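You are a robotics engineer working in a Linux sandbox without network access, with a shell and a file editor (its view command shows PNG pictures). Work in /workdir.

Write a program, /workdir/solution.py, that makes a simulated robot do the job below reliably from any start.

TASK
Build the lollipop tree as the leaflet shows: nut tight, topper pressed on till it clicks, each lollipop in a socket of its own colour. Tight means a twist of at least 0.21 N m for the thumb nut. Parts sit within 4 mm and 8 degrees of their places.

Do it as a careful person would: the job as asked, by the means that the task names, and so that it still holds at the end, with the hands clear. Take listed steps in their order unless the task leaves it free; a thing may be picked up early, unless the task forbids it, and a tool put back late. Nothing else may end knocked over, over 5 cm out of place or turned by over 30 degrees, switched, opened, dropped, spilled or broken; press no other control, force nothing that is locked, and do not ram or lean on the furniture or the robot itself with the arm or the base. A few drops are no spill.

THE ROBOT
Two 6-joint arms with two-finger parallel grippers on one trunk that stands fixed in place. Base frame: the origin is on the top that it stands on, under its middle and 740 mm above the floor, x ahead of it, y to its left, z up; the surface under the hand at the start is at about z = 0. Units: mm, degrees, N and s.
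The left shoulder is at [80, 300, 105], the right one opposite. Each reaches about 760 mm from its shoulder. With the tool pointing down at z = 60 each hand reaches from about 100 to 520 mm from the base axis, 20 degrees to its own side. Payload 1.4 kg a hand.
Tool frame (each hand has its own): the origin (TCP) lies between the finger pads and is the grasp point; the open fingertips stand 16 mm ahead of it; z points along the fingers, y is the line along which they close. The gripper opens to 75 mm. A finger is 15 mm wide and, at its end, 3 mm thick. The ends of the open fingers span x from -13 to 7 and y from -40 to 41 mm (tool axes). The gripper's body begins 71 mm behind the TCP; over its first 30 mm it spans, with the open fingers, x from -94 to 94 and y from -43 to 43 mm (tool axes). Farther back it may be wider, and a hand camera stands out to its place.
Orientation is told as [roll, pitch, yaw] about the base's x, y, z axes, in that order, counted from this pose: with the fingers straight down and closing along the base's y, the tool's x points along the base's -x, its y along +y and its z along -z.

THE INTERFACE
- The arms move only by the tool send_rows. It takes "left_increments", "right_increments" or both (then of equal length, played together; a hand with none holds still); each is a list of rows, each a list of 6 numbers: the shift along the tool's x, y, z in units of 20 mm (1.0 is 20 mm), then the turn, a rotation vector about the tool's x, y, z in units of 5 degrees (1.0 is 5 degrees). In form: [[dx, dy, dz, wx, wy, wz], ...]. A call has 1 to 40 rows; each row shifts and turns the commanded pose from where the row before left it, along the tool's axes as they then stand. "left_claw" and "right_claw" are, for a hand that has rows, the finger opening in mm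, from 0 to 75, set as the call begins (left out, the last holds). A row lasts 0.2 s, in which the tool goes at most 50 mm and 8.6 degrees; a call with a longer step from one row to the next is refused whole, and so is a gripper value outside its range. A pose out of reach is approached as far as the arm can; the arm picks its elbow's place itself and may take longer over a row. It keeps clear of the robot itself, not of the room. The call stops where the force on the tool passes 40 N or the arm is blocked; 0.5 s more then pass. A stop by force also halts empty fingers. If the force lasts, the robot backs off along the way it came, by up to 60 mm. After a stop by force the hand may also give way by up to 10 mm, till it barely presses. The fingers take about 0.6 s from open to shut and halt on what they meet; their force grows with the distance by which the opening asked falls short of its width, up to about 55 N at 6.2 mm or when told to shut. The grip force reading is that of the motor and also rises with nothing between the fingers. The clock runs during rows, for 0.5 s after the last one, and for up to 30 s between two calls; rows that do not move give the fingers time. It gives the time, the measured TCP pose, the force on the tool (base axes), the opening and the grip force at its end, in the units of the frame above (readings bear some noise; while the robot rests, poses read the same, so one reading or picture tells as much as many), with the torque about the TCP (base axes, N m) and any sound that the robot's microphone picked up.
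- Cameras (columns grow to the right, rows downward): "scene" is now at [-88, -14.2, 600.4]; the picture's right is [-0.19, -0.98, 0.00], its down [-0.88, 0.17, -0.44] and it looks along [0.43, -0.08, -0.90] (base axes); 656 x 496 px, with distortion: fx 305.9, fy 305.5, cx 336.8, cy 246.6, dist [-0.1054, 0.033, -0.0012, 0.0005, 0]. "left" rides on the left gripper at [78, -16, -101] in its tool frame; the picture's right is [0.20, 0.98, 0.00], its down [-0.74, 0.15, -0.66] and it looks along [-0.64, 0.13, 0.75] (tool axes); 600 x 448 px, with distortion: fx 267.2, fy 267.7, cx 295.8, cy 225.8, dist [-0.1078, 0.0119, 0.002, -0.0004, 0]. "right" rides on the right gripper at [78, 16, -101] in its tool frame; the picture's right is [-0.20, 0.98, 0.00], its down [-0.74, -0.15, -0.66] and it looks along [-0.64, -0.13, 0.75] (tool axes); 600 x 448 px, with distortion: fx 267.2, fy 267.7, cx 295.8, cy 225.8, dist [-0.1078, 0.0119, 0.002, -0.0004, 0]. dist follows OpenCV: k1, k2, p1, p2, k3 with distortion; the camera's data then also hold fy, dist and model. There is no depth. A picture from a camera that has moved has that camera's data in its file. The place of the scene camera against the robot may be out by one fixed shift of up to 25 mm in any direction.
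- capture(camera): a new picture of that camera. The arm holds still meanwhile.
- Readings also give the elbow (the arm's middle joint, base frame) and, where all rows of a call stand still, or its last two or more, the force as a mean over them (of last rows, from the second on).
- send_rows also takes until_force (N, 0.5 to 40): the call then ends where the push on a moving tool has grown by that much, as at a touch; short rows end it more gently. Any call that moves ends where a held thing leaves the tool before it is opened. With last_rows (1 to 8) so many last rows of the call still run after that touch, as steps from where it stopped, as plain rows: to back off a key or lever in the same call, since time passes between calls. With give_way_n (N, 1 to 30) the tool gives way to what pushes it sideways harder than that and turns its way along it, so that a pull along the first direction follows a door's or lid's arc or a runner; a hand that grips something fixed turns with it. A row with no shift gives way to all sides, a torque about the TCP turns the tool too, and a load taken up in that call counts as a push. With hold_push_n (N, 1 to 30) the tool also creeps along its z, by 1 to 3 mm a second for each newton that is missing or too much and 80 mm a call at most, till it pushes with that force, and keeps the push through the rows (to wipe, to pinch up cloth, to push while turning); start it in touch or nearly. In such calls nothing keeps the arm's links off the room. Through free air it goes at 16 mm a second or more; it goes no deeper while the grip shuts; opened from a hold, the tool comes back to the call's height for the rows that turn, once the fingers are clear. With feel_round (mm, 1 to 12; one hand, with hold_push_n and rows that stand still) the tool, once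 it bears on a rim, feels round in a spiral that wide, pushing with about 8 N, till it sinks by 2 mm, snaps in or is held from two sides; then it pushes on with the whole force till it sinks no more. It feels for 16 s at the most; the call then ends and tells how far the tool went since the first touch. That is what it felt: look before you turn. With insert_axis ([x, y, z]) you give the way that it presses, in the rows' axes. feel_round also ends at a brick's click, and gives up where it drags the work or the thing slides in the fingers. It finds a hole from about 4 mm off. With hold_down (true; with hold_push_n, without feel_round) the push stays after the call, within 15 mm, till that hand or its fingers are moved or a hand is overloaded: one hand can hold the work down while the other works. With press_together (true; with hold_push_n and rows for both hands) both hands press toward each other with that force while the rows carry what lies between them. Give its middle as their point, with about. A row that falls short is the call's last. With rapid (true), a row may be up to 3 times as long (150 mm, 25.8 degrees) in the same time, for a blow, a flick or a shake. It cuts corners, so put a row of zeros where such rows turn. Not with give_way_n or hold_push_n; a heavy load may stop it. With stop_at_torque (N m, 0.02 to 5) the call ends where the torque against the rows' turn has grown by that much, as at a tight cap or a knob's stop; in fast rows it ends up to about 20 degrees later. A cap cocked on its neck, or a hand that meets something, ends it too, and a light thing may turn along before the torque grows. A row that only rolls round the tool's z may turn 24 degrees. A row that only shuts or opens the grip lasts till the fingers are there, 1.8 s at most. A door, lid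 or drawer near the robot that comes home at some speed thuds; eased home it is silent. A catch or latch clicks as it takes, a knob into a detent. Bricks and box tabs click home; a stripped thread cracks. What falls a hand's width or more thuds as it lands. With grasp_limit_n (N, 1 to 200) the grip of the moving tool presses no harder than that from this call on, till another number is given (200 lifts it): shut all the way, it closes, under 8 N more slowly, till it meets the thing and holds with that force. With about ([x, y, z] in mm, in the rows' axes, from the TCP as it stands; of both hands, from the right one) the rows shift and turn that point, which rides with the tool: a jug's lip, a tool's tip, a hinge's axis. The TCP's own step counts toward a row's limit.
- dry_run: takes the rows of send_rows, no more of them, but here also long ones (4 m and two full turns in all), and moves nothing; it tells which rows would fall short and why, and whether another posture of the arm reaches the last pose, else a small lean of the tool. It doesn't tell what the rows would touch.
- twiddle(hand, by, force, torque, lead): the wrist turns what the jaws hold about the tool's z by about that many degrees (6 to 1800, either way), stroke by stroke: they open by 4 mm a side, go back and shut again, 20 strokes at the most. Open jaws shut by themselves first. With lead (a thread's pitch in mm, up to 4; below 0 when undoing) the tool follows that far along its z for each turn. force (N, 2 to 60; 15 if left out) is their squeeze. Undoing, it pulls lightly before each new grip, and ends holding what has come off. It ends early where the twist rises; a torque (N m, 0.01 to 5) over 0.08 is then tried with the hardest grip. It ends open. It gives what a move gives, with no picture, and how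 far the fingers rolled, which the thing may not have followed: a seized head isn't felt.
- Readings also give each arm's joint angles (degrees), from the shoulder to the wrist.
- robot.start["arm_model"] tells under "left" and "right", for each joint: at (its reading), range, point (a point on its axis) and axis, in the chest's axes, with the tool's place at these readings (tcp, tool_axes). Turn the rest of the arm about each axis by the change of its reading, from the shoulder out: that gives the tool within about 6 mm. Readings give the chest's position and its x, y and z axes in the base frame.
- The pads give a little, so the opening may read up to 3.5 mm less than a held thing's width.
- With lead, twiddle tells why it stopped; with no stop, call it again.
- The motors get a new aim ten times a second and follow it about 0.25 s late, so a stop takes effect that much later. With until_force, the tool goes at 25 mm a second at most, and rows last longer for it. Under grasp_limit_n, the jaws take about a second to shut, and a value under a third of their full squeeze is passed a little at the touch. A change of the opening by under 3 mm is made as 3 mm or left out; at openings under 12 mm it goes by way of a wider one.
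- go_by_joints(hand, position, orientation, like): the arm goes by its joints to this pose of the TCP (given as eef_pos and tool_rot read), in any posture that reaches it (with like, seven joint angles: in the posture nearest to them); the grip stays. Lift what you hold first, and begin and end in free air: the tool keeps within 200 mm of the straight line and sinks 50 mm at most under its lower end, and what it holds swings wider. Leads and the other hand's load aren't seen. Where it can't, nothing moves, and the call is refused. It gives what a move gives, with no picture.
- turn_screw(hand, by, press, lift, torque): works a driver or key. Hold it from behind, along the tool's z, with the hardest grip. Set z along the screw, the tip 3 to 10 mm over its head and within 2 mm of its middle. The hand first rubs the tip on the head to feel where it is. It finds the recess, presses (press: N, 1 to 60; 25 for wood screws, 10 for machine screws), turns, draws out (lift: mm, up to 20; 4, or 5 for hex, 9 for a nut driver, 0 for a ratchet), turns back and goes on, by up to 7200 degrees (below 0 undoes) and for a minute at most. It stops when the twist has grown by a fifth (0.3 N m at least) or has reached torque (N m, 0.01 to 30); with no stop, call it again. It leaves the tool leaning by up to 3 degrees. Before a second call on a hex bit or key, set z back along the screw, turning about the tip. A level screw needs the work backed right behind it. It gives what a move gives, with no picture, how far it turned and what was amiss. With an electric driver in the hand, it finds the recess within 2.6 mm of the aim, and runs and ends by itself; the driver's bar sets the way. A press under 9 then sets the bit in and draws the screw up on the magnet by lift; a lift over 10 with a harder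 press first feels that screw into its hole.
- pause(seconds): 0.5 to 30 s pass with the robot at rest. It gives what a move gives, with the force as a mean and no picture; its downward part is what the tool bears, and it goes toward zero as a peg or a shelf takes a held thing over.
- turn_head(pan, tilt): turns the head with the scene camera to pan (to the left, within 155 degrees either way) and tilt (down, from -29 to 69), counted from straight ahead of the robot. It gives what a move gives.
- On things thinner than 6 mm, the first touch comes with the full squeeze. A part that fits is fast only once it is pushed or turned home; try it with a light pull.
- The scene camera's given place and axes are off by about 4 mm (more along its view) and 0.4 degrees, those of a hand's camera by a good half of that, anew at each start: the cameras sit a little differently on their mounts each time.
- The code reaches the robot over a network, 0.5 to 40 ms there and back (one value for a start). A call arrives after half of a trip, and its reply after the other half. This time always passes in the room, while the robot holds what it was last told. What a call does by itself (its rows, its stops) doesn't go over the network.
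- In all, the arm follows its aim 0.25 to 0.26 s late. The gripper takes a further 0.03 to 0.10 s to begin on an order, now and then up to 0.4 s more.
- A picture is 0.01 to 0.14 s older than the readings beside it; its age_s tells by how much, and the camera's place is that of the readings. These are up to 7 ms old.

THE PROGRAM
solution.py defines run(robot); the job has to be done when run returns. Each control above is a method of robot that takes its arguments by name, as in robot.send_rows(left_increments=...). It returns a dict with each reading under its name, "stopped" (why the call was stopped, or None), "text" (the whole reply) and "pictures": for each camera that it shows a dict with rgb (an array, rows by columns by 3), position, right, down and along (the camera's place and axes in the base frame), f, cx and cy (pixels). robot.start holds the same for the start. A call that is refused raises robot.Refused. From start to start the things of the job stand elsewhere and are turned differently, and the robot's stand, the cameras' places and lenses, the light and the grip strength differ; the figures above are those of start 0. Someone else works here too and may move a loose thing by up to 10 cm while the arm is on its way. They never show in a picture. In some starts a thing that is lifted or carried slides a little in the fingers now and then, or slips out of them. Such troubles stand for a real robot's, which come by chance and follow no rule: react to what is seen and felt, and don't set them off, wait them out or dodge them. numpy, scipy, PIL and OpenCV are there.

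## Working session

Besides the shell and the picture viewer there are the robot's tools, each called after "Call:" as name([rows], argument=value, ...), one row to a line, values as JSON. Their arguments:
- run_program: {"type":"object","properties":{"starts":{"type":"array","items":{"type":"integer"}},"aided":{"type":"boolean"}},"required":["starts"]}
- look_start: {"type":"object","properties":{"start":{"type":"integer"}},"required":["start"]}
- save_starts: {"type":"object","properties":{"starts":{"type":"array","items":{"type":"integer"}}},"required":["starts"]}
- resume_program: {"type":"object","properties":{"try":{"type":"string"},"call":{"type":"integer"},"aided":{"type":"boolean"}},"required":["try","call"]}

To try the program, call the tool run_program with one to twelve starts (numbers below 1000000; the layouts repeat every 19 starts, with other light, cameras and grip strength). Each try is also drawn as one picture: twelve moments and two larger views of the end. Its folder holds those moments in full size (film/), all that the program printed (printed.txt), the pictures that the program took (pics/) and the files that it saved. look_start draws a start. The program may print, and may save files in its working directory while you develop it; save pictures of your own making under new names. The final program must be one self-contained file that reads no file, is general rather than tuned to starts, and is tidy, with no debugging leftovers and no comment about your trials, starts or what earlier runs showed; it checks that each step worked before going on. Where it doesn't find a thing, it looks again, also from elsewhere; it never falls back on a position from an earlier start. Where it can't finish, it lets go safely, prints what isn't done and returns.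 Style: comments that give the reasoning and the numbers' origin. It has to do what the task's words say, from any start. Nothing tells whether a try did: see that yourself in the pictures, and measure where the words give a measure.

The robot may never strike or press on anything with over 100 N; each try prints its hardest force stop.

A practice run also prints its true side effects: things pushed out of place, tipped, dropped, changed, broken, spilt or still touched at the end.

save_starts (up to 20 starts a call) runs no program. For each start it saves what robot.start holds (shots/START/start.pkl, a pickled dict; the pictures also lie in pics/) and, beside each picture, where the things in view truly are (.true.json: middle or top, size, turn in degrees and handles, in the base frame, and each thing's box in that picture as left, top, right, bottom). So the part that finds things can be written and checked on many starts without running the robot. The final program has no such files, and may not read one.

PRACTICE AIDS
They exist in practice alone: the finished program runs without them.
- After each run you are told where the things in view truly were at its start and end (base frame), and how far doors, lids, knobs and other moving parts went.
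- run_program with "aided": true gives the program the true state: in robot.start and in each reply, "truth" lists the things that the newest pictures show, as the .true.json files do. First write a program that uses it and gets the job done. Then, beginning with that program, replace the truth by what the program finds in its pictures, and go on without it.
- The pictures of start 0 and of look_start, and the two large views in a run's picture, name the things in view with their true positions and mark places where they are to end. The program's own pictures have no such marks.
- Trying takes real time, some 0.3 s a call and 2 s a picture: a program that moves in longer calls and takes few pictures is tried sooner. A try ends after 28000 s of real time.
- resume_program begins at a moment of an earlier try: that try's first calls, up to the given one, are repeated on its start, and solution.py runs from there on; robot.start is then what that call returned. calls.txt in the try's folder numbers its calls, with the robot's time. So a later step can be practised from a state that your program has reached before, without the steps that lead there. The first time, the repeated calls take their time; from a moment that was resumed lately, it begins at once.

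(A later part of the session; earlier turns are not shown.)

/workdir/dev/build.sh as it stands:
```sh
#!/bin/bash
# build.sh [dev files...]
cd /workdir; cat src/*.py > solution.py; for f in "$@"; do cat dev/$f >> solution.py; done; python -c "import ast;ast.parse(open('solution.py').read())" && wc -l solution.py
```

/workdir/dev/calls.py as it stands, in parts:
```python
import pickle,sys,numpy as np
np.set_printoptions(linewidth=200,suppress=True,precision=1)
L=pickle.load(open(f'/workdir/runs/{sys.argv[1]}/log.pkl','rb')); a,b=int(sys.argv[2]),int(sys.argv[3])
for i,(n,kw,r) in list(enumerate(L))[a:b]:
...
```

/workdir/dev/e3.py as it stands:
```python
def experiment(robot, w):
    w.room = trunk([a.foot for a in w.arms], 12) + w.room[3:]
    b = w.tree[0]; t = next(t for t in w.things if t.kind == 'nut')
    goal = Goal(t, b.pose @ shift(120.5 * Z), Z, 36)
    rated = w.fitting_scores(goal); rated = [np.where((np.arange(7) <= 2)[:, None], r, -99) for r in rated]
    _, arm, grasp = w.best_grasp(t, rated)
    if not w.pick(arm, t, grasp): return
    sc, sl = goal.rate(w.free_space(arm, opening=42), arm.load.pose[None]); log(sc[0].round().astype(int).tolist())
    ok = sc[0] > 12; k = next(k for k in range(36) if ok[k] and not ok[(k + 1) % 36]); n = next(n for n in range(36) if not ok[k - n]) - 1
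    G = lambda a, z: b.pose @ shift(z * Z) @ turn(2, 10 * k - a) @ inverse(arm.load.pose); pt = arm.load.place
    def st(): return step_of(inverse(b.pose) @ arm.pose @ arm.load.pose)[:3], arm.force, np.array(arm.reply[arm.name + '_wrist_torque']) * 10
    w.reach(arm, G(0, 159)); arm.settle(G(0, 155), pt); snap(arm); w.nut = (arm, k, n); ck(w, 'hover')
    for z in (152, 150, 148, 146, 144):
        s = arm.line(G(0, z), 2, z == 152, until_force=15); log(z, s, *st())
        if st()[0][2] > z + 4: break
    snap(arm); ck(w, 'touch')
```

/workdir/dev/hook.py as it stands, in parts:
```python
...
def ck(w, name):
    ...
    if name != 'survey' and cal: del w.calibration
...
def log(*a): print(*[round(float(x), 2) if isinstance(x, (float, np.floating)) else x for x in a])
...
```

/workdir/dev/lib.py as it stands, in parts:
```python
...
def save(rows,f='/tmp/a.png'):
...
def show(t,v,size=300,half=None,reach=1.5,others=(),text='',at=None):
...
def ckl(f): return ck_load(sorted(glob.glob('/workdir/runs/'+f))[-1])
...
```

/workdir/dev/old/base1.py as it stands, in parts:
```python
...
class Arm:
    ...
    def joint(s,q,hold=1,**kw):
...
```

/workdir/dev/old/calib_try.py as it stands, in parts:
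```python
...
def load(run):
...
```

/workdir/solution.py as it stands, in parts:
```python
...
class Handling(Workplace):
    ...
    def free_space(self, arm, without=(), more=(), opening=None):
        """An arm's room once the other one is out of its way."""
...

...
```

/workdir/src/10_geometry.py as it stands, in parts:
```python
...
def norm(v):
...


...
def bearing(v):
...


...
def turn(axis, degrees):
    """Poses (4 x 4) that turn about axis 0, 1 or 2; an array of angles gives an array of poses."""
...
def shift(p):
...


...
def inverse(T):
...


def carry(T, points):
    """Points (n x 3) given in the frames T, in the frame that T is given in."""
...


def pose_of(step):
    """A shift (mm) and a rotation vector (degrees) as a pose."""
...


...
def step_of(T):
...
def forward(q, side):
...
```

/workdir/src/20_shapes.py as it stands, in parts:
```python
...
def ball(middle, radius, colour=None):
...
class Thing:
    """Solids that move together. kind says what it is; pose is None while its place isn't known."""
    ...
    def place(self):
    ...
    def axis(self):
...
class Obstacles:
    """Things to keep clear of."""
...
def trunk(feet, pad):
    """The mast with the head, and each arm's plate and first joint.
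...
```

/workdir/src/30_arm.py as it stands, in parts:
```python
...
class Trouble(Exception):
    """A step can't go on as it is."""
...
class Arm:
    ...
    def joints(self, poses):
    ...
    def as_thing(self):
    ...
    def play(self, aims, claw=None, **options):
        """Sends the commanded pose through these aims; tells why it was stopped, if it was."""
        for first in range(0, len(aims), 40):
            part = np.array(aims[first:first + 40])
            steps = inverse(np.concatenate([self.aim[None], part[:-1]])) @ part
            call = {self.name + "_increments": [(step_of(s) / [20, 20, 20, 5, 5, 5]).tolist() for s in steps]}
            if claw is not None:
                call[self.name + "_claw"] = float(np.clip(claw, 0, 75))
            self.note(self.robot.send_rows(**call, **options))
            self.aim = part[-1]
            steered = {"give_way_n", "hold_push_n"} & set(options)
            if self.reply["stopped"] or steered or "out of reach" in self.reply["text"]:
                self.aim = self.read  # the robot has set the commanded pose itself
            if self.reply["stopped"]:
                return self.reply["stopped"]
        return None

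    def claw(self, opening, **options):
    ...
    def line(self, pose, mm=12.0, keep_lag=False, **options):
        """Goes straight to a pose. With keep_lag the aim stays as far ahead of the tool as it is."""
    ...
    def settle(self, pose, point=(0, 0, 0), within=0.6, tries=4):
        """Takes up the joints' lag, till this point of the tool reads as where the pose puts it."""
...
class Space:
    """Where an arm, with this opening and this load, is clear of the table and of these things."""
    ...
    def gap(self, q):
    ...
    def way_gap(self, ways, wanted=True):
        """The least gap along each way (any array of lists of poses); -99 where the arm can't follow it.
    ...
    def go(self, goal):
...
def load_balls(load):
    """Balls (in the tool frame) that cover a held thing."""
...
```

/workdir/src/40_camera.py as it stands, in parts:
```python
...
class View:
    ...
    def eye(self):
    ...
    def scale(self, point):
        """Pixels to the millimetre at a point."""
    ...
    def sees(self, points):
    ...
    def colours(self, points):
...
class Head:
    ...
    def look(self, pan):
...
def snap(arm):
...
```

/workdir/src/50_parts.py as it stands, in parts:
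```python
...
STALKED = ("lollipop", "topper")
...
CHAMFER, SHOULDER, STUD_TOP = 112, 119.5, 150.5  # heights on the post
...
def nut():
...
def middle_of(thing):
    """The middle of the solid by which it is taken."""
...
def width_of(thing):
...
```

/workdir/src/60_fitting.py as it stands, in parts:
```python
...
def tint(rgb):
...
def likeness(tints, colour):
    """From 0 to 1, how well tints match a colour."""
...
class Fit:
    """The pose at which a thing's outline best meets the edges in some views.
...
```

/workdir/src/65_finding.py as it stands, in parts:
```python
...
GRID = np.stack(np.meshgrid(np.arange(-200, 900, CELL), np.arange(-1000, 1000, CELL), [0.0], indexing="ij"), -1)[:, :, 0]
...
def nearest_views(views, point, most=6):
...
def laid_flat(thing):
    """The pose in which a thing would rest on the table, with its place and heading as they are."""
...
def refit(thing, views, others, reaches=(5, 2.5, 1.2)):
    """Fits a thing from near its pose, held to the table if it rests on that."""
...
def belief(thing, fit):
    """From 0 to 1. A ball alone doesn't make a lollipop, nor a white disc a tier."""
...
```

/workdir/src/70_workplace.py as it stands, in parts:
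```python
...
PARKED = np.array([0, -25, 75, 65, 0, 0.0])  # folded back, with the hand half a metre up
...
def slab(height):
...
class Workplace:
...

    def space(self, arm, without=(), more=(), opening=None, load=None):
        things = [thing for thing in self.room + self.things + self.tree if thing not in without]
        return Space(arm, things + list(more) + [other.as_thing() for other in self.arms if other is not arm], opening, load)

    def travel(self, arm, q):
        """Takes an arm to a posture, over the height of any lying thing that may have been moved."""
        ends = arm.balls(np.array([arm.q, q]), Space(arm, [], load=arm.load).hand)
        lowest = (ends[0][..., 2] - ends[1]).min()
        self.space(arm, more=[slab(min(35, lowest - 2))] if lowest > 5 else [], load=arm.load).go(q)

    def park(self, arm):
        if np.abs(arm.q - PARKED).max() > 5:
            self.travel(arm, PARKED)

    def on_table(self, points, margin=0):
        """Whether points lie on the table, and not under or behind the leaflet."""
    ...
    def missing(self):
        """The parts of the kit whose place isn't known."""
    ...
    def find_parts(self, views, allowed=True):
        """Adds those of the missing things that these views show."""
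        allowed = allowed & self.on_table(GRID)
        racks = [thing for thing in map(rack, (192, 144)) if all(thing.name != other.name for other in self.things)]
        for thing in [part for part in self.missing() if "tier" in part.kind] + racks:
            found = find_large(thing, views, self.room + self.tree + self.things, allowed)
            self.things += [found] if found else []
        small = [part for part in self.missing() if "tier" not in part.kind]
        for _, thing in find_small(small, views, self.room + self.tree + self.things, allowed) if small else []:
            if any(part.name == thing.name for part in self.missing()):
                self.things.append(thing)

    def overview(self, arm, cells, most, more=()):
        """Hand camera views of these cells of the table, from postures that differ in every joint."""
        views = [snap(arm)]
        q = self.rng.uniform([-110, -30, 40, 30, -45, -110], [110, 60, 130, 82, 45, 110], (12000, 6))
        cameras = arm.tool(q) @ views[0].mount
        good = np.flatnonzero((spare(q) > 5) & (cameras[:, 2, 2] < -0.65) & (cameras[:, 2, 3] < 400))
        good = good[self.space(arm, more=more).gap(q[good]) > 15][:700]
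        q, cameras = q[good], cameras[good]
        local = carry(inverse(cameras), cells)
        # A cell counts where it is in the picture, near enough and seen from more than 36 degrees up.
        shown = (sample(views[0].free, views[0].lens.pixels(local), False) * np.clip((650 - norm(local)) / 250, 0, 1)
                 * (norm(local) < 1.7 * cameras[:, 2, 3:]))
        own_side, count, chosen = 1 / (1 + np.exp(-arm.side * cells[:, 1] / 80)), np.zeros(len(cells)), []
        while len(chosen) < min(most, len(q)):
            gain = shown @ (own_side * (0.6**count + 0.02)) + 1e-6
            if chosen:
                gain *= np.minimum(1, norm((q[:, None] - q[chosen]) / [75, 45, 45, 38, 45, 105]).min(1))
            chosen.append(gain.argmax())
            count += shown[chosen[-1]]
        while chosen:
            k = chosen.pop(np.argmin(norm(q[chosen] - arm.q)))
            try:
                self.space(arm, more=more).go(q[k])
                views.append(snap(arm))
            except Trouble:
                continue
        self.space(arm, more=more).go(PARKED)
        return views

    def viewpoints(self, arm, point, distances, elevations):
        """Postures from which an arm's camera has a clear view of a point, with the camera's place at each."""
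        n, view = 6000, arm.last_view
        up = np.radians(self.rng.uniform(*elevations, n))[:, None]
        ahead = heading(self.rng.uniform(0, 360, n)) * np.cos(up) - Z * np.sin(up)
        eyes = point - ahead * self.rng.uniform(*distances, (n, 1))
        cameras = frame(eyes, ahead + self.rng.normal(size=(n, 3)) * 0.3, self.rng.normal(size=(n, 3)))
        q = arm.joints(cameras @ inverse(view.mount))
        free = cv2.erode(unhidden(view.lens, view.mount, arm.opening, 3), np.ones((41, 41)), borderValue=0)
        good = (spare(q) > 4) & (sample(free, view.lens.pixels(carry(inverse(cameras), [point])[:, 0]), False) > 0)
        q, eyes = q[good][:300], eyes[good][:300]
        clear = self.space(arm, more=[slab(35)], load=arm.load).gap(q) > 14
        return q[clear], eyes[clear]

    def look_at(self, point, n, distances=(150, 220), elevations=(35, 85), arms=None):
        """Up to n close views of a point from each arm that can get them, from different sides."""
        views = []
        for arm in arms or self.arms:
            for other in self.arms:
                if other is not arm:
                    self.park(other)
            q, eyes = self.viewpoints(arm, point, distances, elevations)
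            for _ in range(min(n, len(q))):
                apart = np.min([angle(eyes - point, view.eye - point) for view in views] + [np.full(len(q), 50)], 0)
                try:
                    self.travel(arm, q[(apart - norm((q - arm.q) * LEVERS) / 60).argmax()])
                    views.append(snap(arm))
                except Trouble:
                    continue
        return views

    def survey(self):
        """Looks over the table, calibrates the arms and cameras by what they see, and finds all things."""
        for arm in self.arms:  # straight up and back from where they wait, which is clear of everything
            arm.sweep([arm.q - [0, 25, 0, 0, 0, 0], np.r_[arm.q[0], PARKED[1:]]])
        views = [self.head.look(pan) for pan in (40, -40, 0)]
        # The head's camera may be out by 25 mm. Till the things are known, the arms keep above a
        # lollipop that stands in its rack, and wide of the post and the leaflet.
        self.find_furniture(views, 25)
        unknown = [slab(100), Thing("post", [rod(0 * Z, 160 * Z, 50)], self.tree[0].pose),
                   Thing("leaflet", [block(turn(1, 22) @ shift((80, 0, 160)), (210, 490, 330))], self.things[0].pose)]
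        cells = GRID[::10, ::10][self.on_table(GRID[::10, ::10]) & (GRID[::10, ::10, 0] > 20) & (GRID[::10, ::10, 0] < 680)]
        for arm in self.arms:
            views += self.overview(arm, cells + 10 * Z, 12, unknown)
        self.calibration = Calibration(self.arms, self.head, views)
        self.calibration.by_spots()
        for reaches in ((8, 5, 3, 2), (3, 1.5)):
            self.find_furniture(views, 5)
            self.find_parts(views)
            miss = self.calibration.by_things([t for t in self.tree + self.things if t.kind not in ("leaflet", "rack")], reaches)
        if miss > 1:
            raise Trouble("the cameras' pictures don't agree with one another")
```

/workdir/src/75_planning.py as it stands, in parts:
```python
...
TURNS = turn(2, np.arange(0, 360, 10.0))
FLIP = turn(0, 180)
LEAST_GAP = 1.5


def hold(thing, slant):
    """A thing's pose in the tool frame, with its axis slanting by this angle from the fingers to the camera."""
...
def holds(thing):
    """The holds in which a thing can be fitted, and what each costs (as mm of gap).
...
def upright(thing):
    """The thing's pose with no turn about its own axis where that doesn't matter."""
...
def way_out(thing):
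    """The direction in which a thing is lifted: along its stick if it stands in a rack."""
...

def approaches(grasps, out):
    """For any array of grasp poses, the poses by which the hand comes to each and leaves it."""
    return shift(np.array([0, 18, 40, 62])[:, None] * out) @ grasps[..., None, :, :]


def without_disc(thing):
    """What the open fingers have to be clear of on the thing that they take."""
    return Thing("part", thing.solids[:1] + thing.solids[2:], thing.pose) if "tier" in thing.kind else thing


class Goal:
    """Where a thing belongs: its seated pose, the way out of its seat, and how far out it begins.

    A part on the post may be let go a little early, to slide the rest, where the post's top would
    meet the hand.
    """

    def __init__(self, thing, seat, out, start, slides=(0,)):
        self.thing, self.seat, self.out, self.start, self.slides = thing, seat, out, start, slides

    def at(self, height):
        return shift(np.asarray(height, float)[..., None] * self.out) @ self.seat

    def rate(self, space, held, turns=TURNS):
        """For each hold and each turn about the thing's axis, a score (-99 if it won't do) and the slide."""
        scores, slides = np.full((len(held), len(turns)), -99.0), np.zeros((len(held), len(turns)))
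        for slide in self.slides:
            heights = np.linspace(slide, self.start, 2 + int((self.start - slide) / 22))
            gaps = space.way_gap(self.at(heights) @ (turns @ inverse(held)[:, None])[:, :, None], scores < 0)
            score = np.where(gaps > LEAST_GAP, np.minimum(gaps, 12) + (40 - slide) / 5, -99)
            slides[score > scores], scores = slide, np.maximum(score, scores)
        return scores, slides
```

```bash
cd /workdir; python - <<'E'
def sub(f,a,b):
    s=open(f).read(); assert a in s,(f,a); open(f,'w').write(s.replace(a,b,1))
f='src/30_arm.py'
sub(f,'''            if self.reply["stopped"]:
                return self.reply["stopped"]
        return None
''','''            if self.load and self.opening < width_of(self.load) - 6:  # the pads give 3.5 mm at the most
                lost, self.load = self.load, None
                raise Trouble(f"the {lost.name} slipped out of the fingers")
            if self.reply["stopped"]:
                return self.reply["stopped"]
        return None
''')
f='src/70_workplace.py'
sub(f,'''    def space(self, arm, without=(), more=(), opening=None, load=None):
        things = [thing for thing in self.room + self.things + self.tree if thing not in without]
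        return Space(arm, things + list(more) + [other.as_thing() for other in self.arms if other is not arm], opening, load)
''','''    def known(self, without=()):
        return [thing for thing in self.room + self.things + self.tree if thing not in without]

    def space(self, arm, more=()):
        """An arm's room as things stand, with its load and the other arm."""
        others = [other.as_thing() for other in self.arms if other is not arm]
        return Space(arm, self.known() + list(more) + others, load=arm.load)
''')
sub(f,'''        self.space(arm, more=[slab(min(35, lowest - 2))] if lowest > 5 else [], load=arm.load).go(q)

    def park(self, arm):
        if np.abs(arm.q - PARKED).max() > 5:
            self.travel(arm, PARKED)
''','''        self.space(arm, [slab(min(35, lowest - 2))] if lowest > 5 else []).go(q)

    def park(self, but=None):
        for arm in self.arms:
            if arm is not but and np.abs(arm.q - PARKED).max() > 5:
                self.travel(arm, PARKED)
''')
sub(f,'''            for other in self.arms:
                if other is not arm:
                    self.park(other)
''','''            self.park(but=arm)
''')
sub(f,'self.space(arm, more=[slab(35)], load=arm.load)','self.space(arm, [slab(35)])')
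s=open(f).read().replace('more=more','more').replace('self.room + self.tree + self.things','self.known()')
s=s.replace('''        cells = GRID[::10, ::10][self.on_table(GRID[::10, ::10]) & (GRID[::10, ::10, 0] > 20) & (GRID[::10, ::10, 0] < 680)]
        for arm in self.arms:
            views += self.overview(arm, cells + 10 * Z, 12, unknown)
''','''        for arm in self.arms:
            views += self.overview(arm, 12, unknown)
''').replace('''    def overview(self, arm, cells, most, more=()):
        """Hand camera views of these cells of the table, from postures that differ in every joint."""
        views = [snap(arm)]
''','''    def overview(self, arm, most, more):
        """Hand camera views of an arm's side of the table, from postures that differ in every joint."""
        views, cells = [snap(arm)], GRID[::10, ::10] + 10 * Z
        cells = cells[self.on_table(cells) & (cells[..., 0] > 0)]
''')
s+='''
    def gone(self, thing, views):
        """Whether these views have a clear sight of a thing's place, and it isn't there."""
        views = [view for view in nearest_views(views, middle_of(thing), 4) if view.scale(thing.place) > 0.45]
        fit = refit(thing, views, self.known([thing]), (4, 2))
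        return fit.count.sum() >= 25 and belief(thing, fit) < 0.2

    def update(self, views):
        """Takes things that have gone off the map, and enters those that the views show."""
        self.things = [thing for thing in self.things if thing.kind == "leaflet" or not self.gone(thing, views)]
        self.find_parts(views, np.any([view.sees(GRID) for view in views], 0))

    def search(self, near=None):
        """Looks for the missing things: round a point, and if that doesn't do, over the whole table."""
        if near is not None:
            views = []
            for arm in sorted(self.arms, key=lambda arm: norm(arm.foot - near)):
                views += self.look_at(near, 3, (240, 330), (50, 85), [arm]) if len(views) < 3 else []
            if views:
                self.update(views)
        if self.missing():
            self.park()
            views = [self.head.look(pan) for pan in (40, -40, 0)]
            for arm in self.arms:
                views += self.overview(arm, 7, [slab(100)])
            self.update(views)
'''
open(f,'w').write(s)
f='src/75_planning.py'
sub(f,'''def approaches(grasps, out):
    """For any array of grasp poses, the poses by which the hand comes to each and leaves it."""
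    return shift(np.array([0, 18, 40, 62])[:, None] * out) @ grasps[..., None, :, :]


def without_disc(thing):
    """What the open fingers have to be clear of on the thing that they take."""
    return Thing("part", thing.solids[:1] + thing.solids[2:], thing.pose) if "tier" in thing.kind else thing
''','''def approaches(grasps, out):
    """For any array of grasp poses, the poses by which the hand comes to each and leaves it."""
    return shift(np.array([0, 18, 40, HOVER])[:, None] * out) @ grasps[..., None, :, :]


def rest_of(thing):
    """What the fingers have to miss on the thing that they take: a stick, or the sockets."""
    return [Thing("rest", thing.solids[2:], thing.pose)] if thing.solids[2:] else []


def fitting_grasps(thing, poses):
    """For any array of a thing's poses, the tool's in each hold and at each turn about its axis."""
    return poses[..., None, None, :, :] @ TURNS @ inverse(holds(thing)[0])[:, None]


def other_grasps(thing):
    """More ways to take a lollipop or the topper, good only for laying it down elsewhere."""
    if thing.kind not in STALKED:
        return np.zeros((0, 4, 4))
    reversed_holds = np.array([hold(thing, slant) for slant in (-50, -60, -70)])
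    grasps = [upright(thing) @ TURNS @ inverse(reversed_holds)[:, None]]
    if way_out(thing) is Z:  # the ball is the same from all sides
        from_above = np.array([hold(thing, 180 - tilt) for tilt in (-30, -15, 0, 15, 25)])
        grasps.append(shift(thing.place) @ turn(2, bearing(thing.axis)) @ TURNS @ inverse(from_above)[:, None])
    return np.concatenate(grasps).reshape(-1, 4, 4)


def askew(thing, grasps):
    """What grasps cost whose pads don't bear squarely on the band round a lying ball."""
    if thing.kind not in STALKED or way_out(thing) is not Z:
        return 0
    return 20 * np.abs(grasps[..., 2, 1]) + 6 * np.abs(grasps[..., :3, 1] @ thing.axis)
''')
sub(f,'LEAST_GAP = 1.5\n','LEAST_GAP = 1.5  # the hand\'s balls are that much too large in places\nHOVER = 62  # from this height a thing is looked at, and to this it is lifted: it clears a rack\'s hole\n')
E
cat > src/80_handling.py <<'E'


# ----------------------------------------------------------------------------------------------
# Taking things and putting them down
# ----------------------------------------------------------------------------------------------

class Handling(Workplace):
    """The workplace, with the means to move what lies loose on it."""

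    PLAY = 12  # the fingers open at least this much wider than the thing

    def __init__(self, robot):
        super().__init__(robot)
        self.failed = []  # grasps that came to nothing

    def grasp_scores(self, arm, thing, grasps, wanted=True, room=None):
        """A score for each grasp: by how clear the hand is, and how unlike it is to those that failed."""
        things = (room or self.room) + [t for t in self.things + self.tree if t is not thing] + rest_of(thing)
        gaps = Space(arm, things, width_of(thing) + self.PLAY).way_gap(approaches(grasps, way_out(thing)), wanted)
        scores = np.where(gaps > LEAST_GAP, 2 * np.minimum(gaps, 6), -99) - askew(thing, grasps)
        for failed in self.failed:
            alike = np.exp(2 * (np.sum(grasps[..., :3, :3] * failed[:3, :3], (-1, -2)) - 3))  # 1/e at 40 degrees
            scores -= 12 * alike * (norm(grasps[..., :3, 3] - failed[:3, 3]) < 25)
        return scores

    def fitting_scores(self, goal):
        """For each arm, how well the goal is reached in each hold and turn of the grasp."""
        held, costs = holds(goal.thing)
        rated = []
        for arm in self.arms:
            scores = goal.rate(Space(arm, self.known(), width_of(goal.thing) + 10), held)[0]
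            if "tier" in goal.thing.kind:  # its hole fits the post in two ways; the others fit in any
                scores = np.maximum(scores, np.roll(scores, len(TURNS) // 2, 1))
            else:
                scores = scores.max(1, keepdims=True) + np.zeros(len(TURNS))
            rated.append(scores - costs[:, None])
        return rated

    def best_grasp(self, things, rated):
        """Arm, thing and pose of the best grasp from which one of the things can be fitted; or None."""
        best, plan = -40, None
        for thing, (arm, fitting) in product(things, zip(self.arms, rated)):
            grasps = fitting_grasps(thing, upright(thing))
            scores = self.grasp_scores(arm, thing, grasps, fitting > -40) + fitting
            if scores.max() > best:
                best, plan = scores.max(), (arm, thing, grasps[np.unravel_index(scores.argmax(), scores.shape)])
        return plan

    def free_spots(self, thing, rated, n=1500):
        """Poses in which a thing could lie clear of all others, and what each is worth as its next place."""
        places = self.rng.uniform([70, -520, 0], [520, 520, 0], (n, 3))
        poses = shift(places) @ turn(2, self.rng.uniform(0, 360, n)) @ laid_flat(thing.at(turn(1, 90 * (thing.kind in STALKED))))
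        balls = load_balls(thing.at(np.eye(4)))
        middles = carry(poses, balls[:, :3])
        room = Obstacles(self.known([thing])).gap(middles, balls[:, 3])
        poses = poses[(room > 18) & self.on_table(middles, 50).all(1)][:250]
        # A place where no arm can take it for fitting is worth the more, the nearer it is to both.
        worth = -20 - np.max([norm(poses[:, :3, 3] - arm.foot) for arm in self.arms], 0) / 10
        turns = slice(18, 19) if thing.kind in STALKED else slice(0, None, 3)  # a lying stick is taken from above
        for arm, fitting in zip(self.arms, rated or []):
            space = Space(arm, self.known([thing]), width_of(thing) + 2 * self.PLAY)
            gaps = space.way_gap(approaches(fitting_grasps(thing, poses)[:, :, turns], Z), fitting[:, turns] > -40)
            # Two holds that will do leave some room for it to roll.
            scores = np.sort(np.where(gaps > 4, 2 * np.minimum(gaps, 6) + fitting[:, turns], -99).reshape(len(poses), -1))
            worth = np.maximum(worth, (2 * scores[:, -1] + np.maximum(scores[:, -2], 0)) / 3)
        return poses, worth - norm(poses[:, :3, 3] - thing.place) / 100

    def laying_plan(self, arm, thing, held, spots):
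        """For each way that a thing is held (tool poses in its frame) and each spot, the tool's pose and a score."""
        if thing.kind in STALKED:  # it may lie on any side, so the fingers may point down
            rolls = turn(2, np.arange(0, 360, 2.0))
            held = rolls[(spots[0] @ rolls[:, None] @ held)[..., 2, 2].argmin(0)] @ held
        poses = spots @ held[:, None]
        gaps = Space(arm, self.known([thing]), width_of(thing) + self.PLAY).way_gap(approaches(poses, Z))
        return poses, np.where(gaps > 0, 2 * np.minimum(gaps, 6), -999)

    def best_shift(self, thing, rated, room=None):
        """Score, arm and grasp for laying a thing where it is better taken, with the spots and their worth."""
        spots, worth = self.free_spots(thing, rated)
        grasps = np.concatenate([fitting_grasps(thing, upright(thing)).reshape(-1, 4, 4), other_grasps(thing)])
        best, plan = -300, None
        for arm in self.arms if len(spots) else []:
            scores = self.grasp_scores(arm, thing, grasps, room=room)
            good = np.argsort(-scores - self.rng.uniform(0, 3, len(scores)))[:24]
            good = good[scores[good] > -40]
            near = np.argsort(-np.where(norm(spots[:, :3, 3] - arm.foot) < 480, worth, -999))[:50]
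            if len(good):
                laying = self.laying_plan(arm, thing, inverse(upright(thing)) @ grasps[good], spots[near])[1]
                total = scores[good] + (laying + worth[near]).max(1)
                if total.max() > best:
                    best, plan = total.max(), (arm, thing, grasps[good[total.argmax()]], spots, worth)
        return best, plan

    def reach(self, arm, pose):
        self.park(but=arm)
        self.travel(arm, arm.joints(pose))

    def pick(self, arm, thing, grasp):
        """Takes a thing and lifts it; tells whether it did. If things aren't as known, it looks for them instead."""
        out, before, others = way_out(thing), thing.at(upright(thing)), self.known([thing])

        def room(play, grasp):
            return Space(arm, others + rest_of(thing), width_of(thing) + play).way_gap(approaches(grasp[None], out))[0]

        play = max((26, 20, self.PLAY), key=lambda play: min(play / 2, room(play, grasp) + 4))
        if abs(arm.opening - width_of(thing) - play) > 1:
            arm.claw(width_of(thing) + play)
        self.reach(arm, shift(HOVER * out) @ grasp)
        view = snap(arm)
        fit = refit(thing, [view], others, (6, 3, 1.2))
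        log("seen", thing.name, belief(thing, fit), fit.pose[:3, 3] - thing.place)
        lost = [t for t in self.things if t is not thing and t.kind != "leaflet" and norm(t.place - thing.place) < 220 and self.gone(t, [view])]
        lost += [thing] * int(belief(thing, fit) < 0.4)
        if lost:
            log("lost", [t.name for t in lost])
            self.things = [t for t in self.things if t not in lost]
            self.search(lost[-1].place * [1, 1, 0])
            return False
        thing.pose = fit.pose
        if len(thing.solids) > 1:
            grasp = upright(thing) @ inverse(before.pose) @ grasp
        else:  # it looks the same however it is turned
            grasp = shift(thing.place - before.place) @ grasp
        if norm(middle_of(thing) - middle_of(before)) > 3 and room(play, grasp) < 0:
            return False
        self.failed.append(grasp)
        if arm.line(shift(7 * out) @ grasp):
            raise Trouble("the hand met something")
        arm.settle(grasp, carry(inverse(grasp), [middle_of(thing)])[0])
        arm.claw(0)
        log("shut", arm.opening, arm.reply[arm.name + "_grip_force"], step_of(inverse(grasp) @ arm.pose), arm.force)
        self.things.remove(thing)
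        if not -4.5 < arm.opening - width_of(thing) < 3:
            arm.claw(width_of(thing) + play)
            arm.line(shift(HOVER * out) @ grasp)
            self.search(thing.place * [1, 1, 0])
            return False
        arm.load = thing.at(inverse(arm.pose) @ thing.pose)
        arm.load.pose = shift(-middle_of(arm.load) * Y) @ arm.load.pose  # the fingers have drawn it to their middle
        self.failed.pop()
        arm.line(shift(HOVER * out) @ grasp, 8)
        self.measure_load(arm)
        return True

    def measure_load(self, arm):
        """Finds how the held thing sits in the fingers; tells how sure that is."""
        view = snap(arm)
        held = arm.load.at(view.tool @ arm.load.pose)
        fit = Fit(held, [view], (2, 1, 2, 2, 5, 3), (4, 2, 1), self.things + self.tree, view.tool)
        log("held", belief(held, fit), step_of(inverse(view.tool) @ fit.pose @ inverse(arm.load.pose)), arm.opening)
        if belief(held, fit) > 0.3:
            arm.load.pose = inverse(view.tool) @ fit.pose
        return belief(held, fit)

    def let_go(self, arm, pose):
        """Opens the fingers by 5 mm a side; gives the thing, in this pose."""
        thing, arm.load = arm.load.at(pose), None
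        arm.claw(width_of(thing) + 10)
        return thing

    def lay_down(self, arm, spots, worth):
        thing = arm.load.at(arm.pose @ arm.load.pose)
        poses, scores = (a[0] for a in self.laying_plan(arm, thing, inverse(arm.load.pose)[None], spots)) if len(spots) else ([], [])
        if not len(spots) or scores.max() < 0:
            raise Trouble(f"there is no room to lay the {thing.name} down")
        pose = poses[(scores + worth).argmax()]
        self.reach(arm, shift(HOVER * Z) @ pose)
        arm.line(shift(7 * Z) @ pose, 8)
        arm.settle(shift(0.5 * Z) @ pose, middle_of(arm.load), 1.0)
        self.things.append(self.let_go(arm, laid_flat(arm.load.at(arm.pose @ arm.load.pose))))
        arm.line(shift(HOVER * Z) @ pose)
        log("laid", self.things[-1].place)

    def shift_aside(self, things, rated):
        """Lays one of the things where it can be taken for fitting, or else clears a neighbour out of the way."""
        neighbours = [t for t in self.things if t not in things and t.kind not in ("rack", "leaflet")
                      and any(norm(t.place - thing.place) < 130 for thing in things)]
        tight = trunk([arm.foot for arm in self.arms], 2) + [t for t in self.room if t.kind != "trunk"]
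        for choice, wanted, room in ((things, rated, None), (things, rated, tight), (neighbours, None, None)):
            _, plan = max([self.best_shift(thing, wanted, room) for thing in choice] + [(-999, None)], key=lambda plan: plan[0])
            if plan:
                usual, self.room = self.room, room or self.room
                try:
                    taken = self.pick(*plan[:3])
                finally:
                    self.room = usual
                if taken:
                    self.lay_down(plan[0], *plan[3:])
                return
        raise Trouble(f"no hand can take the {things[0].name}")

    def fetch(self, goal):
        """Gets the goal's part into a hand, held so that it can be fitted; gives that arm."""
        rated = self.fitting_scores(goal)
        if max(scores.max() for scores in rated) < -40:
            raise Trouble(f"no hand can reach the place of the {goal.thing.name}")
        for _ in range(8):
            things = [thing for thing in self.things if thing.name == goal.thing.name]
            plan = self.best_grasp(things, rated)
            if not things:
                self.search()
                if not any(thing.name == goal.thing.name for thing in self.things):
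                    break
            elif not plan:
                self.shift_aside(things, rated)
            elif self.pick(*plan):
                return plan[0]
        raise Trouble(f"the {goal.thing.name} couldn't be found or taken")
E
cat > src/85_building.py <<'E'


# ----------------------------------------------------------------------------------------------
# Building the tree
# ----------------------------------------------------------------------------------------------

class Builder(Handling):
    """The leaflet's steps."""

    def measure_post(self):
        """Finds the post's place and turn from straight above, where its chamfer shows grey on red."""
        thing = self.tree[0]
        views = self.look_at(thing.place + CHAMFER * Z, 2, (120, 160), (82, 90))
        if not views:
            raise Trouble("no arm can look down the post")
        yaws, scores = np.arange(0, 180, 3.0), 0
        spots = [(a * x, b * y, CHAMFER + 1) for x, y in ((6.5, 0), (6.5, 3), (0, 7), (3, 7)) for a in (-1, 1) for b in (-1, 1)]
        for view in views:
            red = likeness(tint(view.colours(carry(shift(thing.place) @ turn(2, yaws), spots))), "red")
            scores = scores + red[:, 8:].sum(1) - red[:, :8].sum(1)
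        rough = shift(thing.place) @ turn(2, yaws[ndimage.gaussian_filter1d(scores, 3, mode="wrap").argmax()])
        fits = [Fit(Thing("chamfer", thing.solids[3:], rough), [view], (2, 2, 0.1, 0.1, 0.1, 10), (2.5, 1.2, 0.8)) for view in views]
        steps = [step_of(inverse(rough) @ fit.pose) for fit in fits if fit.quality > 0.5]
        if not steps:
            raise Trouble("the post's turn can't be made out")
        thing.pose = rough @ pose_of(np.median(steps, 0) * [1, 1, 0, 0, 0, 1])
        log("post", thing.place, bearing(thing.pose[:3, 0]), np.array(steps)[:, 5])
E
python - <<'E'
s=open('/workdir/dev/e3.py').read()
s=s.replace("    b = w.tree[0];","    w.__class__ = Builder; w.failed = []\n    b = w.tree[0];")
i=s.index("    rated ="); j=s.index("    sc, sl =")
s=s[:i]+"""    fs = w.fitting_scores; w.fitting_scores = lambda g: [np.where((np.arange(7) <= 2)[:, None], r, -99) for r in fs(g)]
    arm = w.fetch(goal); del w.fitting_scores
"""+s[j:]
open('/workdir/dev/e3.py','w').write(s)
E
dev/build.sh hook.py e3.py
cat > /tmp/v.py <<'E'
exec(open('/workdir/dev/lib.py').read())
w=ckl('008_start1/ck_178*'); w.__class__=Builder; w.failed=[]; w.room = trunk([a.foot for a in w.arms], 12) + w.room[3:]
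t = next(t for t in w.things if t.kind == 'nut'); goal = Goal(t, w.tree[0].pose @ shift(120.5 * Z), Z, 36); t0=time.time()
rated=[np.where((np.arange(7) <= 2)[:, None], r, -99) for r in w.fitting_scores(goal)]; print(w.best_grasp([t],rated)); s,p=w.best_shift(t,rated); print(s,p and p[2],time.time()-t0)
E
python /tmp/v.py
```

```text
1887 solution.py
None
42.976501538007525 [[  -0.95   -0.22   -0.2   115.91]
 [  -0.21    0.98   -0.05 -208.78]
 [   0.21    0.     -0.98   18.67]
 [   0.      0.      0.      1.  ]] 2.330833911895752
```

Call:
resume_program(try="008_start1", call=178)

```text
start 1: the program ran to its end; ended at 341 s after 24 calls; force stops 0; side effects: lt nut is still touched; picture: runs/012_start1/film.png
truly, at the start (base frame, mm): short sleeve middle [444.0, -15.0, 11.0], turned 132.0 degrees; long sleeve middle [458.0, 39.0, 23.0], turned 174.0 degrees; large tier middle [302.0, 40.0, 15.0], turned -90.0 degrees; small tier middle [279.0, -363.0, 15.0], turned -2.0 degrees; red lollipop middle [222.0, 326.0, 9.0], turned 124.0 degrees; yellow lollipop middle [107.0, -451.0, 9.0], turned 173.0 degrees; red lollipop middle [450.0, -247.0, 9.0], turned -73.0 degrees; yellow lollipop middle [150.0, 66.0, 9.0], turned 105.0 degrees; red lollipop middle [451.0, -640.0, 9.0], turned -72.0 degrees; yellow lollipop middle [394.0, -340.0, 9.0], turned 62.0 degrees; red lollipop middle [319.0, 321.0, 9.0], turned 34.0 degrees; yellow lollipop middle [135.0, 175.0, 9.0], turned -46.0 degrees; green lollipop middle [296.0, -662.0, 9.0], turned -81.0 degrees; purple lollipop middle [453.0, 279.0, 9.0], turned 6.0 degrees; orange lollipop middle [144.0, -558.0, 9.0], turned 52.0 degrees; green lollipop middle [475.0, 141.0, 9.0], turned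 -67.0 degrees
truly, at the end (base frame, mm): large tier middle [312.0, -175.0, 59.0], turned -91.0 degrees; small tier middle [312.0, -175.0, 120.0], turned -90.0 degrees; red lollipop middle [222.0, 326.0, 9.0], turned 124.0 degrees; red lollipop middle [450.0, -247.0, 9.0], turned -73.0 degrees; yellow lollipop middle [150.0, 66.0, 9.0], turned 105.0 degrees; red lollipop middle [451.0, -640.0, 9.0], turned -72.0 degrees; yellow lollipop middle [394.0, -340.0, 9.0], turned 62.0 degrees; red lollipop middle [319.0, 321.0, 9.0], turned 34.0 degrees; yellow lollipop middle [135.0, 175.0, 9.0], turned -46.0 degrees; purple lollipop middle [453.0, 279.0, 9.0], turned 6.0 degrees; orange lollipop middle [144.0, -558.0, 9.0], turned 52.0 degrees; green lollipop middle [475.0, 141.0, 9.0], turned -67.0 degrees; purple lollipop middle [523.0, -528.0, 9.0], turned 89.0 degrees; orange lollipop middle [188.0, -236.0, 9.0], turned -14.0 degrees; thumb nut middle [115.0, -150.0, 66.0], turned 170.0 degrees; pink topper middle [539.0, -452.0, 18.0], turned -44.0 degrees
seen nut 0.92 [-0.3 -0.2  0. ]
shut 29.8 51.1 [-0.4  0.2  0.2 -0.1  0.1 -0.1] [ 0.6  0.5 -0.2]
held 0.76 [-0.5  0.1 -0.1 -0.   1.   0.4] 29.8
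laid [ 107.3 -150.5    0. ]
seen nut 1.0 [ 2.3 -0.1 -0. ]
shut 31.4 51.1 [-0.1  0.   0.5 -0.1 -0.2 -0. ] [ 0.7  0.6 -0.2]
held 1.0 [-0.2  0.6 -0.1 -0.  -1.8 -0.2] 31.4
Traceback (most recent call last):
  File "solution.py", line 1864, in run
    try: experiment(robot, _resume(robot))
         ~~~~~~~~~~^^^^^^^^^^^^^^^^^^^^^^^
  File "solution.py", line 1879, in experiment
    sc, sl = goal.rate(w.free_space(arm, opening=42), arm.load.pose[None]); log(sc[0].round().astype(int).tolist())
                       ^^^^^^^^^^^^
AttributeError: 'Builder' object has no attribute 'free_space'. Did you mean: 'free_spots'?
```

```bash
cd /workdir; python - <<'E'
s=open('/workdir/dev/e3.py').read()
s=s.replace("w.free_space(arm, opening=42)","Space(arm, w.known(), 42)").replace("log(sc[0].round().astype(int).tolist())","")
s+='''    h = st()[0][2]; L = arm.load; log('n', n)
    for i in range(5):
        aims = [forward(arm.joints(G(a, h - 1.5 - a / 360 * 1.25)), arm.side) for a in np.linspace(0, 10 * n, int(10 * n / 7) + 2)]
        s = arm.play(aims + aims[-1:], 0, stop_at_torque=0.15); log('turn', s, *st(), arm.opening, [l for l in arm.reply['text'].split('\\n') if not l.startswith(('left', 'right', 'clock', 'chest', 'head'))])
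        if s: break
        arm.load = None; arm.claw(42); v = snap(arm); f = Fit(nut().at(b.pose @ shift(h * Z)), [v], (.3, .3, 6, .2, .2, 1), (5, 2, 1)); log('nut z', f.pose[2, 3], f.quality)
        aims = [forward(arm.joints(b.pose @ shift(h * Z) @ turn(2, 10 * k - a) @ inverse(L.pose)), arm.side) for a in np.linspace(10 * n, 0, int(10 * n / 7) + 2)]
        arm.play(aims + aims[-1:]); arm.claw(0); arm.load = L
    w.L = L; ck(w, 'turned')
'''
open('/workdir/dev/e3.py','w').write(s)
f='/workdir/src/80_handling.py'; s=open(f).read()
s=s.replace('''        return poses, worth - norm(poses[:, :3, 3] - thing.place) / 100
''','''        cramped = np.max([np.maximum(0, 200 - norm(poses[:, :3, 3] - t.place)) for t in self.room if t.kind == "trunk"], 0)
        return poses, worth - cramped / 12 - norm(poses[:, :3, 3] - thing.place) / 100
''')
open(f,'w').write(s)
E
dev/build.sh hook.py e3.py
```

```text
1897 solution.py
```

Call:
resume_program(try="008_start1", call=178)

```text
start 1: the program ran to its end; ended at 378 s after 45 calls; force stops 0; side effects: none; picture: runs/013_start1/film.png
truly, at the start (base frame, mm): short sleeve middle [444.0, -15.0, 11.0], turned 132.0 degrees; long sleeve middle [458.0, 39.0, 23.0], turned 174.0 degrees; large tier middle [302.0, 40.0, 15.0], turned -90.0 degrees; small tier middle [279.0, -363.0, 15.0], turned -2.0 degrees; red lollipop middle [222.0, 326.0, 9.0], turned 124.0 degrees; yellow lollipop middle [107.0, -451.0, 9.0], turned 173.0 degrees; red lollipop middle [450.0, -247.0, 9.0], turned -73.0 degrees; yellow lollipop middle [150.0, 66.0, 9.0], turned 105.0 degrees; red lollipop middle [451.0, -640.0, 9.0], turned -72.0 degrees; yellow lollipop middle [394.0, -340.0, 9.0], turned 62.0 degrees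; red lollipop middle [319.0, 321.0, 9.0], turned 34.0 degrees; yellow lollipop middle [135.0, 175.0, 9.0], turned -46.0 degrees; green lollipop middle [296.0, -662.0, 9.0], turned -81.0 degrees; purple lollipop middle [453.0, 279.0, 9.0], turned 6.0 degrees; orange lollipop middle [144.0, -558.0, 9.0], turned 52.0 degrees; green lollipop middle [475.0, 141.0, 9.0], turned -67.0 degrees
truly, at the end (base frame, mm): large tier middle [312.0, -175.0, 59.0], turned -91.0 degrees; small tier middle [312.0, -175.0, 120.0], turned -89.0 degrees; red lollipop middle [222.0, 326.0, 9.0], turned 124.0 degrees; yellow lollipop middle [107.0, -451.0, 9.0], turned 173.0 degrees; red lollipop middle [450.0, -247.0, 9.0], turned -73.0 degrees; yellow lollipop middle [150.0, 66.0, 9.0], turned 105.0 degrees; red lollipop middle [451.0, -640.0, 9.0], turned -72.0 degrees; yellow lollipop middle [394.0, -340.0, 9.0], turned 62.0 degrees; red lollipop middle [319.0, 321.0, 9.0], turned 34.0 degrees; yellow lollipop middle [135.0, 175.0, 9.0], turned -46.0 degrees; green lollipop middle [296.0, -662.0, 9.0], turned -81.0 degrees; purple lollipop middle [453.0, 279.0, 9.0], turned 6.0 degrees; orange lollipop middle [144.0, -558.0, 9.0], turned 52.0 degrees; green lollipop middle [475.0, 141.0, 9.0], turned -67.0 degrees; purple lollipop middle [523.0, -528.0, 9.0], turned 89.0 degrees; orange lollipop middle [188.0, -236.0, 9.0], turned -14.0 degrees
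seen nut 0.92 [-0.  -0.5  0. ]
shut 29.8 50.9 [0.9 0.1 0.4 0.1 0.2 0.1] [-0.4 -0.8  0.1]
held 0.7 [-0.2  0.3  0.1 -0.1  0.1  0.1] 29.8
laid [179.1 -92.8   0. ]
seen nut 0.83 [ 1.7  0.4 -0. ]
shut 31.7 51.6 [-0.   0.5 -0.8 -0.2  0.1  0.2] [ 0.3 -0.2 -0.5]
held 1.0 [ 0.6  0.9 -0.3 -0.3 -1.9 -0.2] 31.7
ck_212_hover.pkl clock 355 real 103
152 None [  0.4  -0.4 152.4] [ 1.9  1.  -0.3] [-0.2  0.  -0.5]
150 None [ -0.1  -0.6 151.5] [0.7 0.2 1.2] [ 0.   0.1 -0.1]
148 None [ -0.3  -0.8 151.4] [0.7 0.4 5.2] [ 0.2  0.4 -0.1]
146 None [ -0.2  -0.7 151.3] [0.  0.4 5.9] [0.  0.1 0. ]
ck_217_touch.pkl clock 359 real 113
n 15
turn None [  0.2  -0.5 146.7] [ 1.4 -0.1 -0.3] [-0.4 -0.1 -0.1] 31.7 []
nut z 149.37 0.04
Traceback (most recent call last):
  File "solution.py", line 1865, in run
    try: experiment(robot, _resume(robot))
         ~~~~~~~~~~^^^^^^^^^^^^^^^^^^^^^^^
  File "solution.py", line 1892, in experiment
    s = arm.play(aims + aims[-1:], 0, stop_at_torque=0.15); log('turn', s, *st(), arm.opening, [l for l in arm.reply['text'].split('\n') if not l.startswith(('left', 'right', 'clock', 'chest', 'head'))])
  File "solution.py", line 446, in play
    raise Trouble(f"the {lost.name} slipped out of the fingers")
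<run_path>.Trouble: the nut slipped out of the fingers
```

```bash
cd /workdir; python dev/calls.py 013_start1 39 50; ls runs/013_start1/pics | tail -3; python - <<'E'
exec(open('/workdir/dev/lib.py').read())
fs=sorted(glob.glob('/workdir/runs/013_start1/pics/*right.png'))[-2:]+sorted(glob.glob('/workdir/runs/013_start1/film/*'))[-1:]; print(fs)
save([[cv2.resize(cv2.imread(f)[...,::-1][120:340,190:410],None,fx=2,fy=2,interpolation=2) for f in fs[:2]]+[cv2.imread(fs[2])[...,::-1]]])
E
```

```text
39 capture {'camera': 'right'}
40 r 24 {'right_claw': 0.0, 'stop_at_torque': 0.15} 364.6 [ 313.1 -175.1  167.7] [ 1.4 -0.1 -0.3] 31.7 None right joints allow a turn about the tool's z of: [40.0, -210.0]
41 r 2 {'right_claw': 42.0} 365.7 [ 311.9 -176.2  168.2] [ 0.1  0.  -1. ] 41.6 None right joints allow a turn about the tool's z of: [40.0, -210.0]
42 capture {'camera': 'right'}
43 r 24 {} 371.1 [ 312.4 -181.9  171.1] [-1.  -1.4  0. ] 41.6 None right joints allow a turn about the tool's z of: [200.0, -40.0]
44 r 2 {'right_claw': 0.0} 372.2 [ 312.4 -182.   171.1] [ 0.5 -0.1  0. ] 0.0 None right joints allow a turn about the tool's z of: [200.0, -40.0]
45 r 24 {'right_claw': 0.0, 'stop_at_torque': 0.15} 377.5 [ 310.2 -175.6  169.9] [0.5 0.1 0.1] 0.0 None right joints allow a turn about the tool's z of: [40.0, -210.0]
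255_right.png
258_right.json
258_right.png
['/workdir/runs/013_start1/pics/255_right.png', '/workdir/runs/013_start1/pics/258_right.png', '/workdir/runs/013_start1/film/11_378s.png']
```

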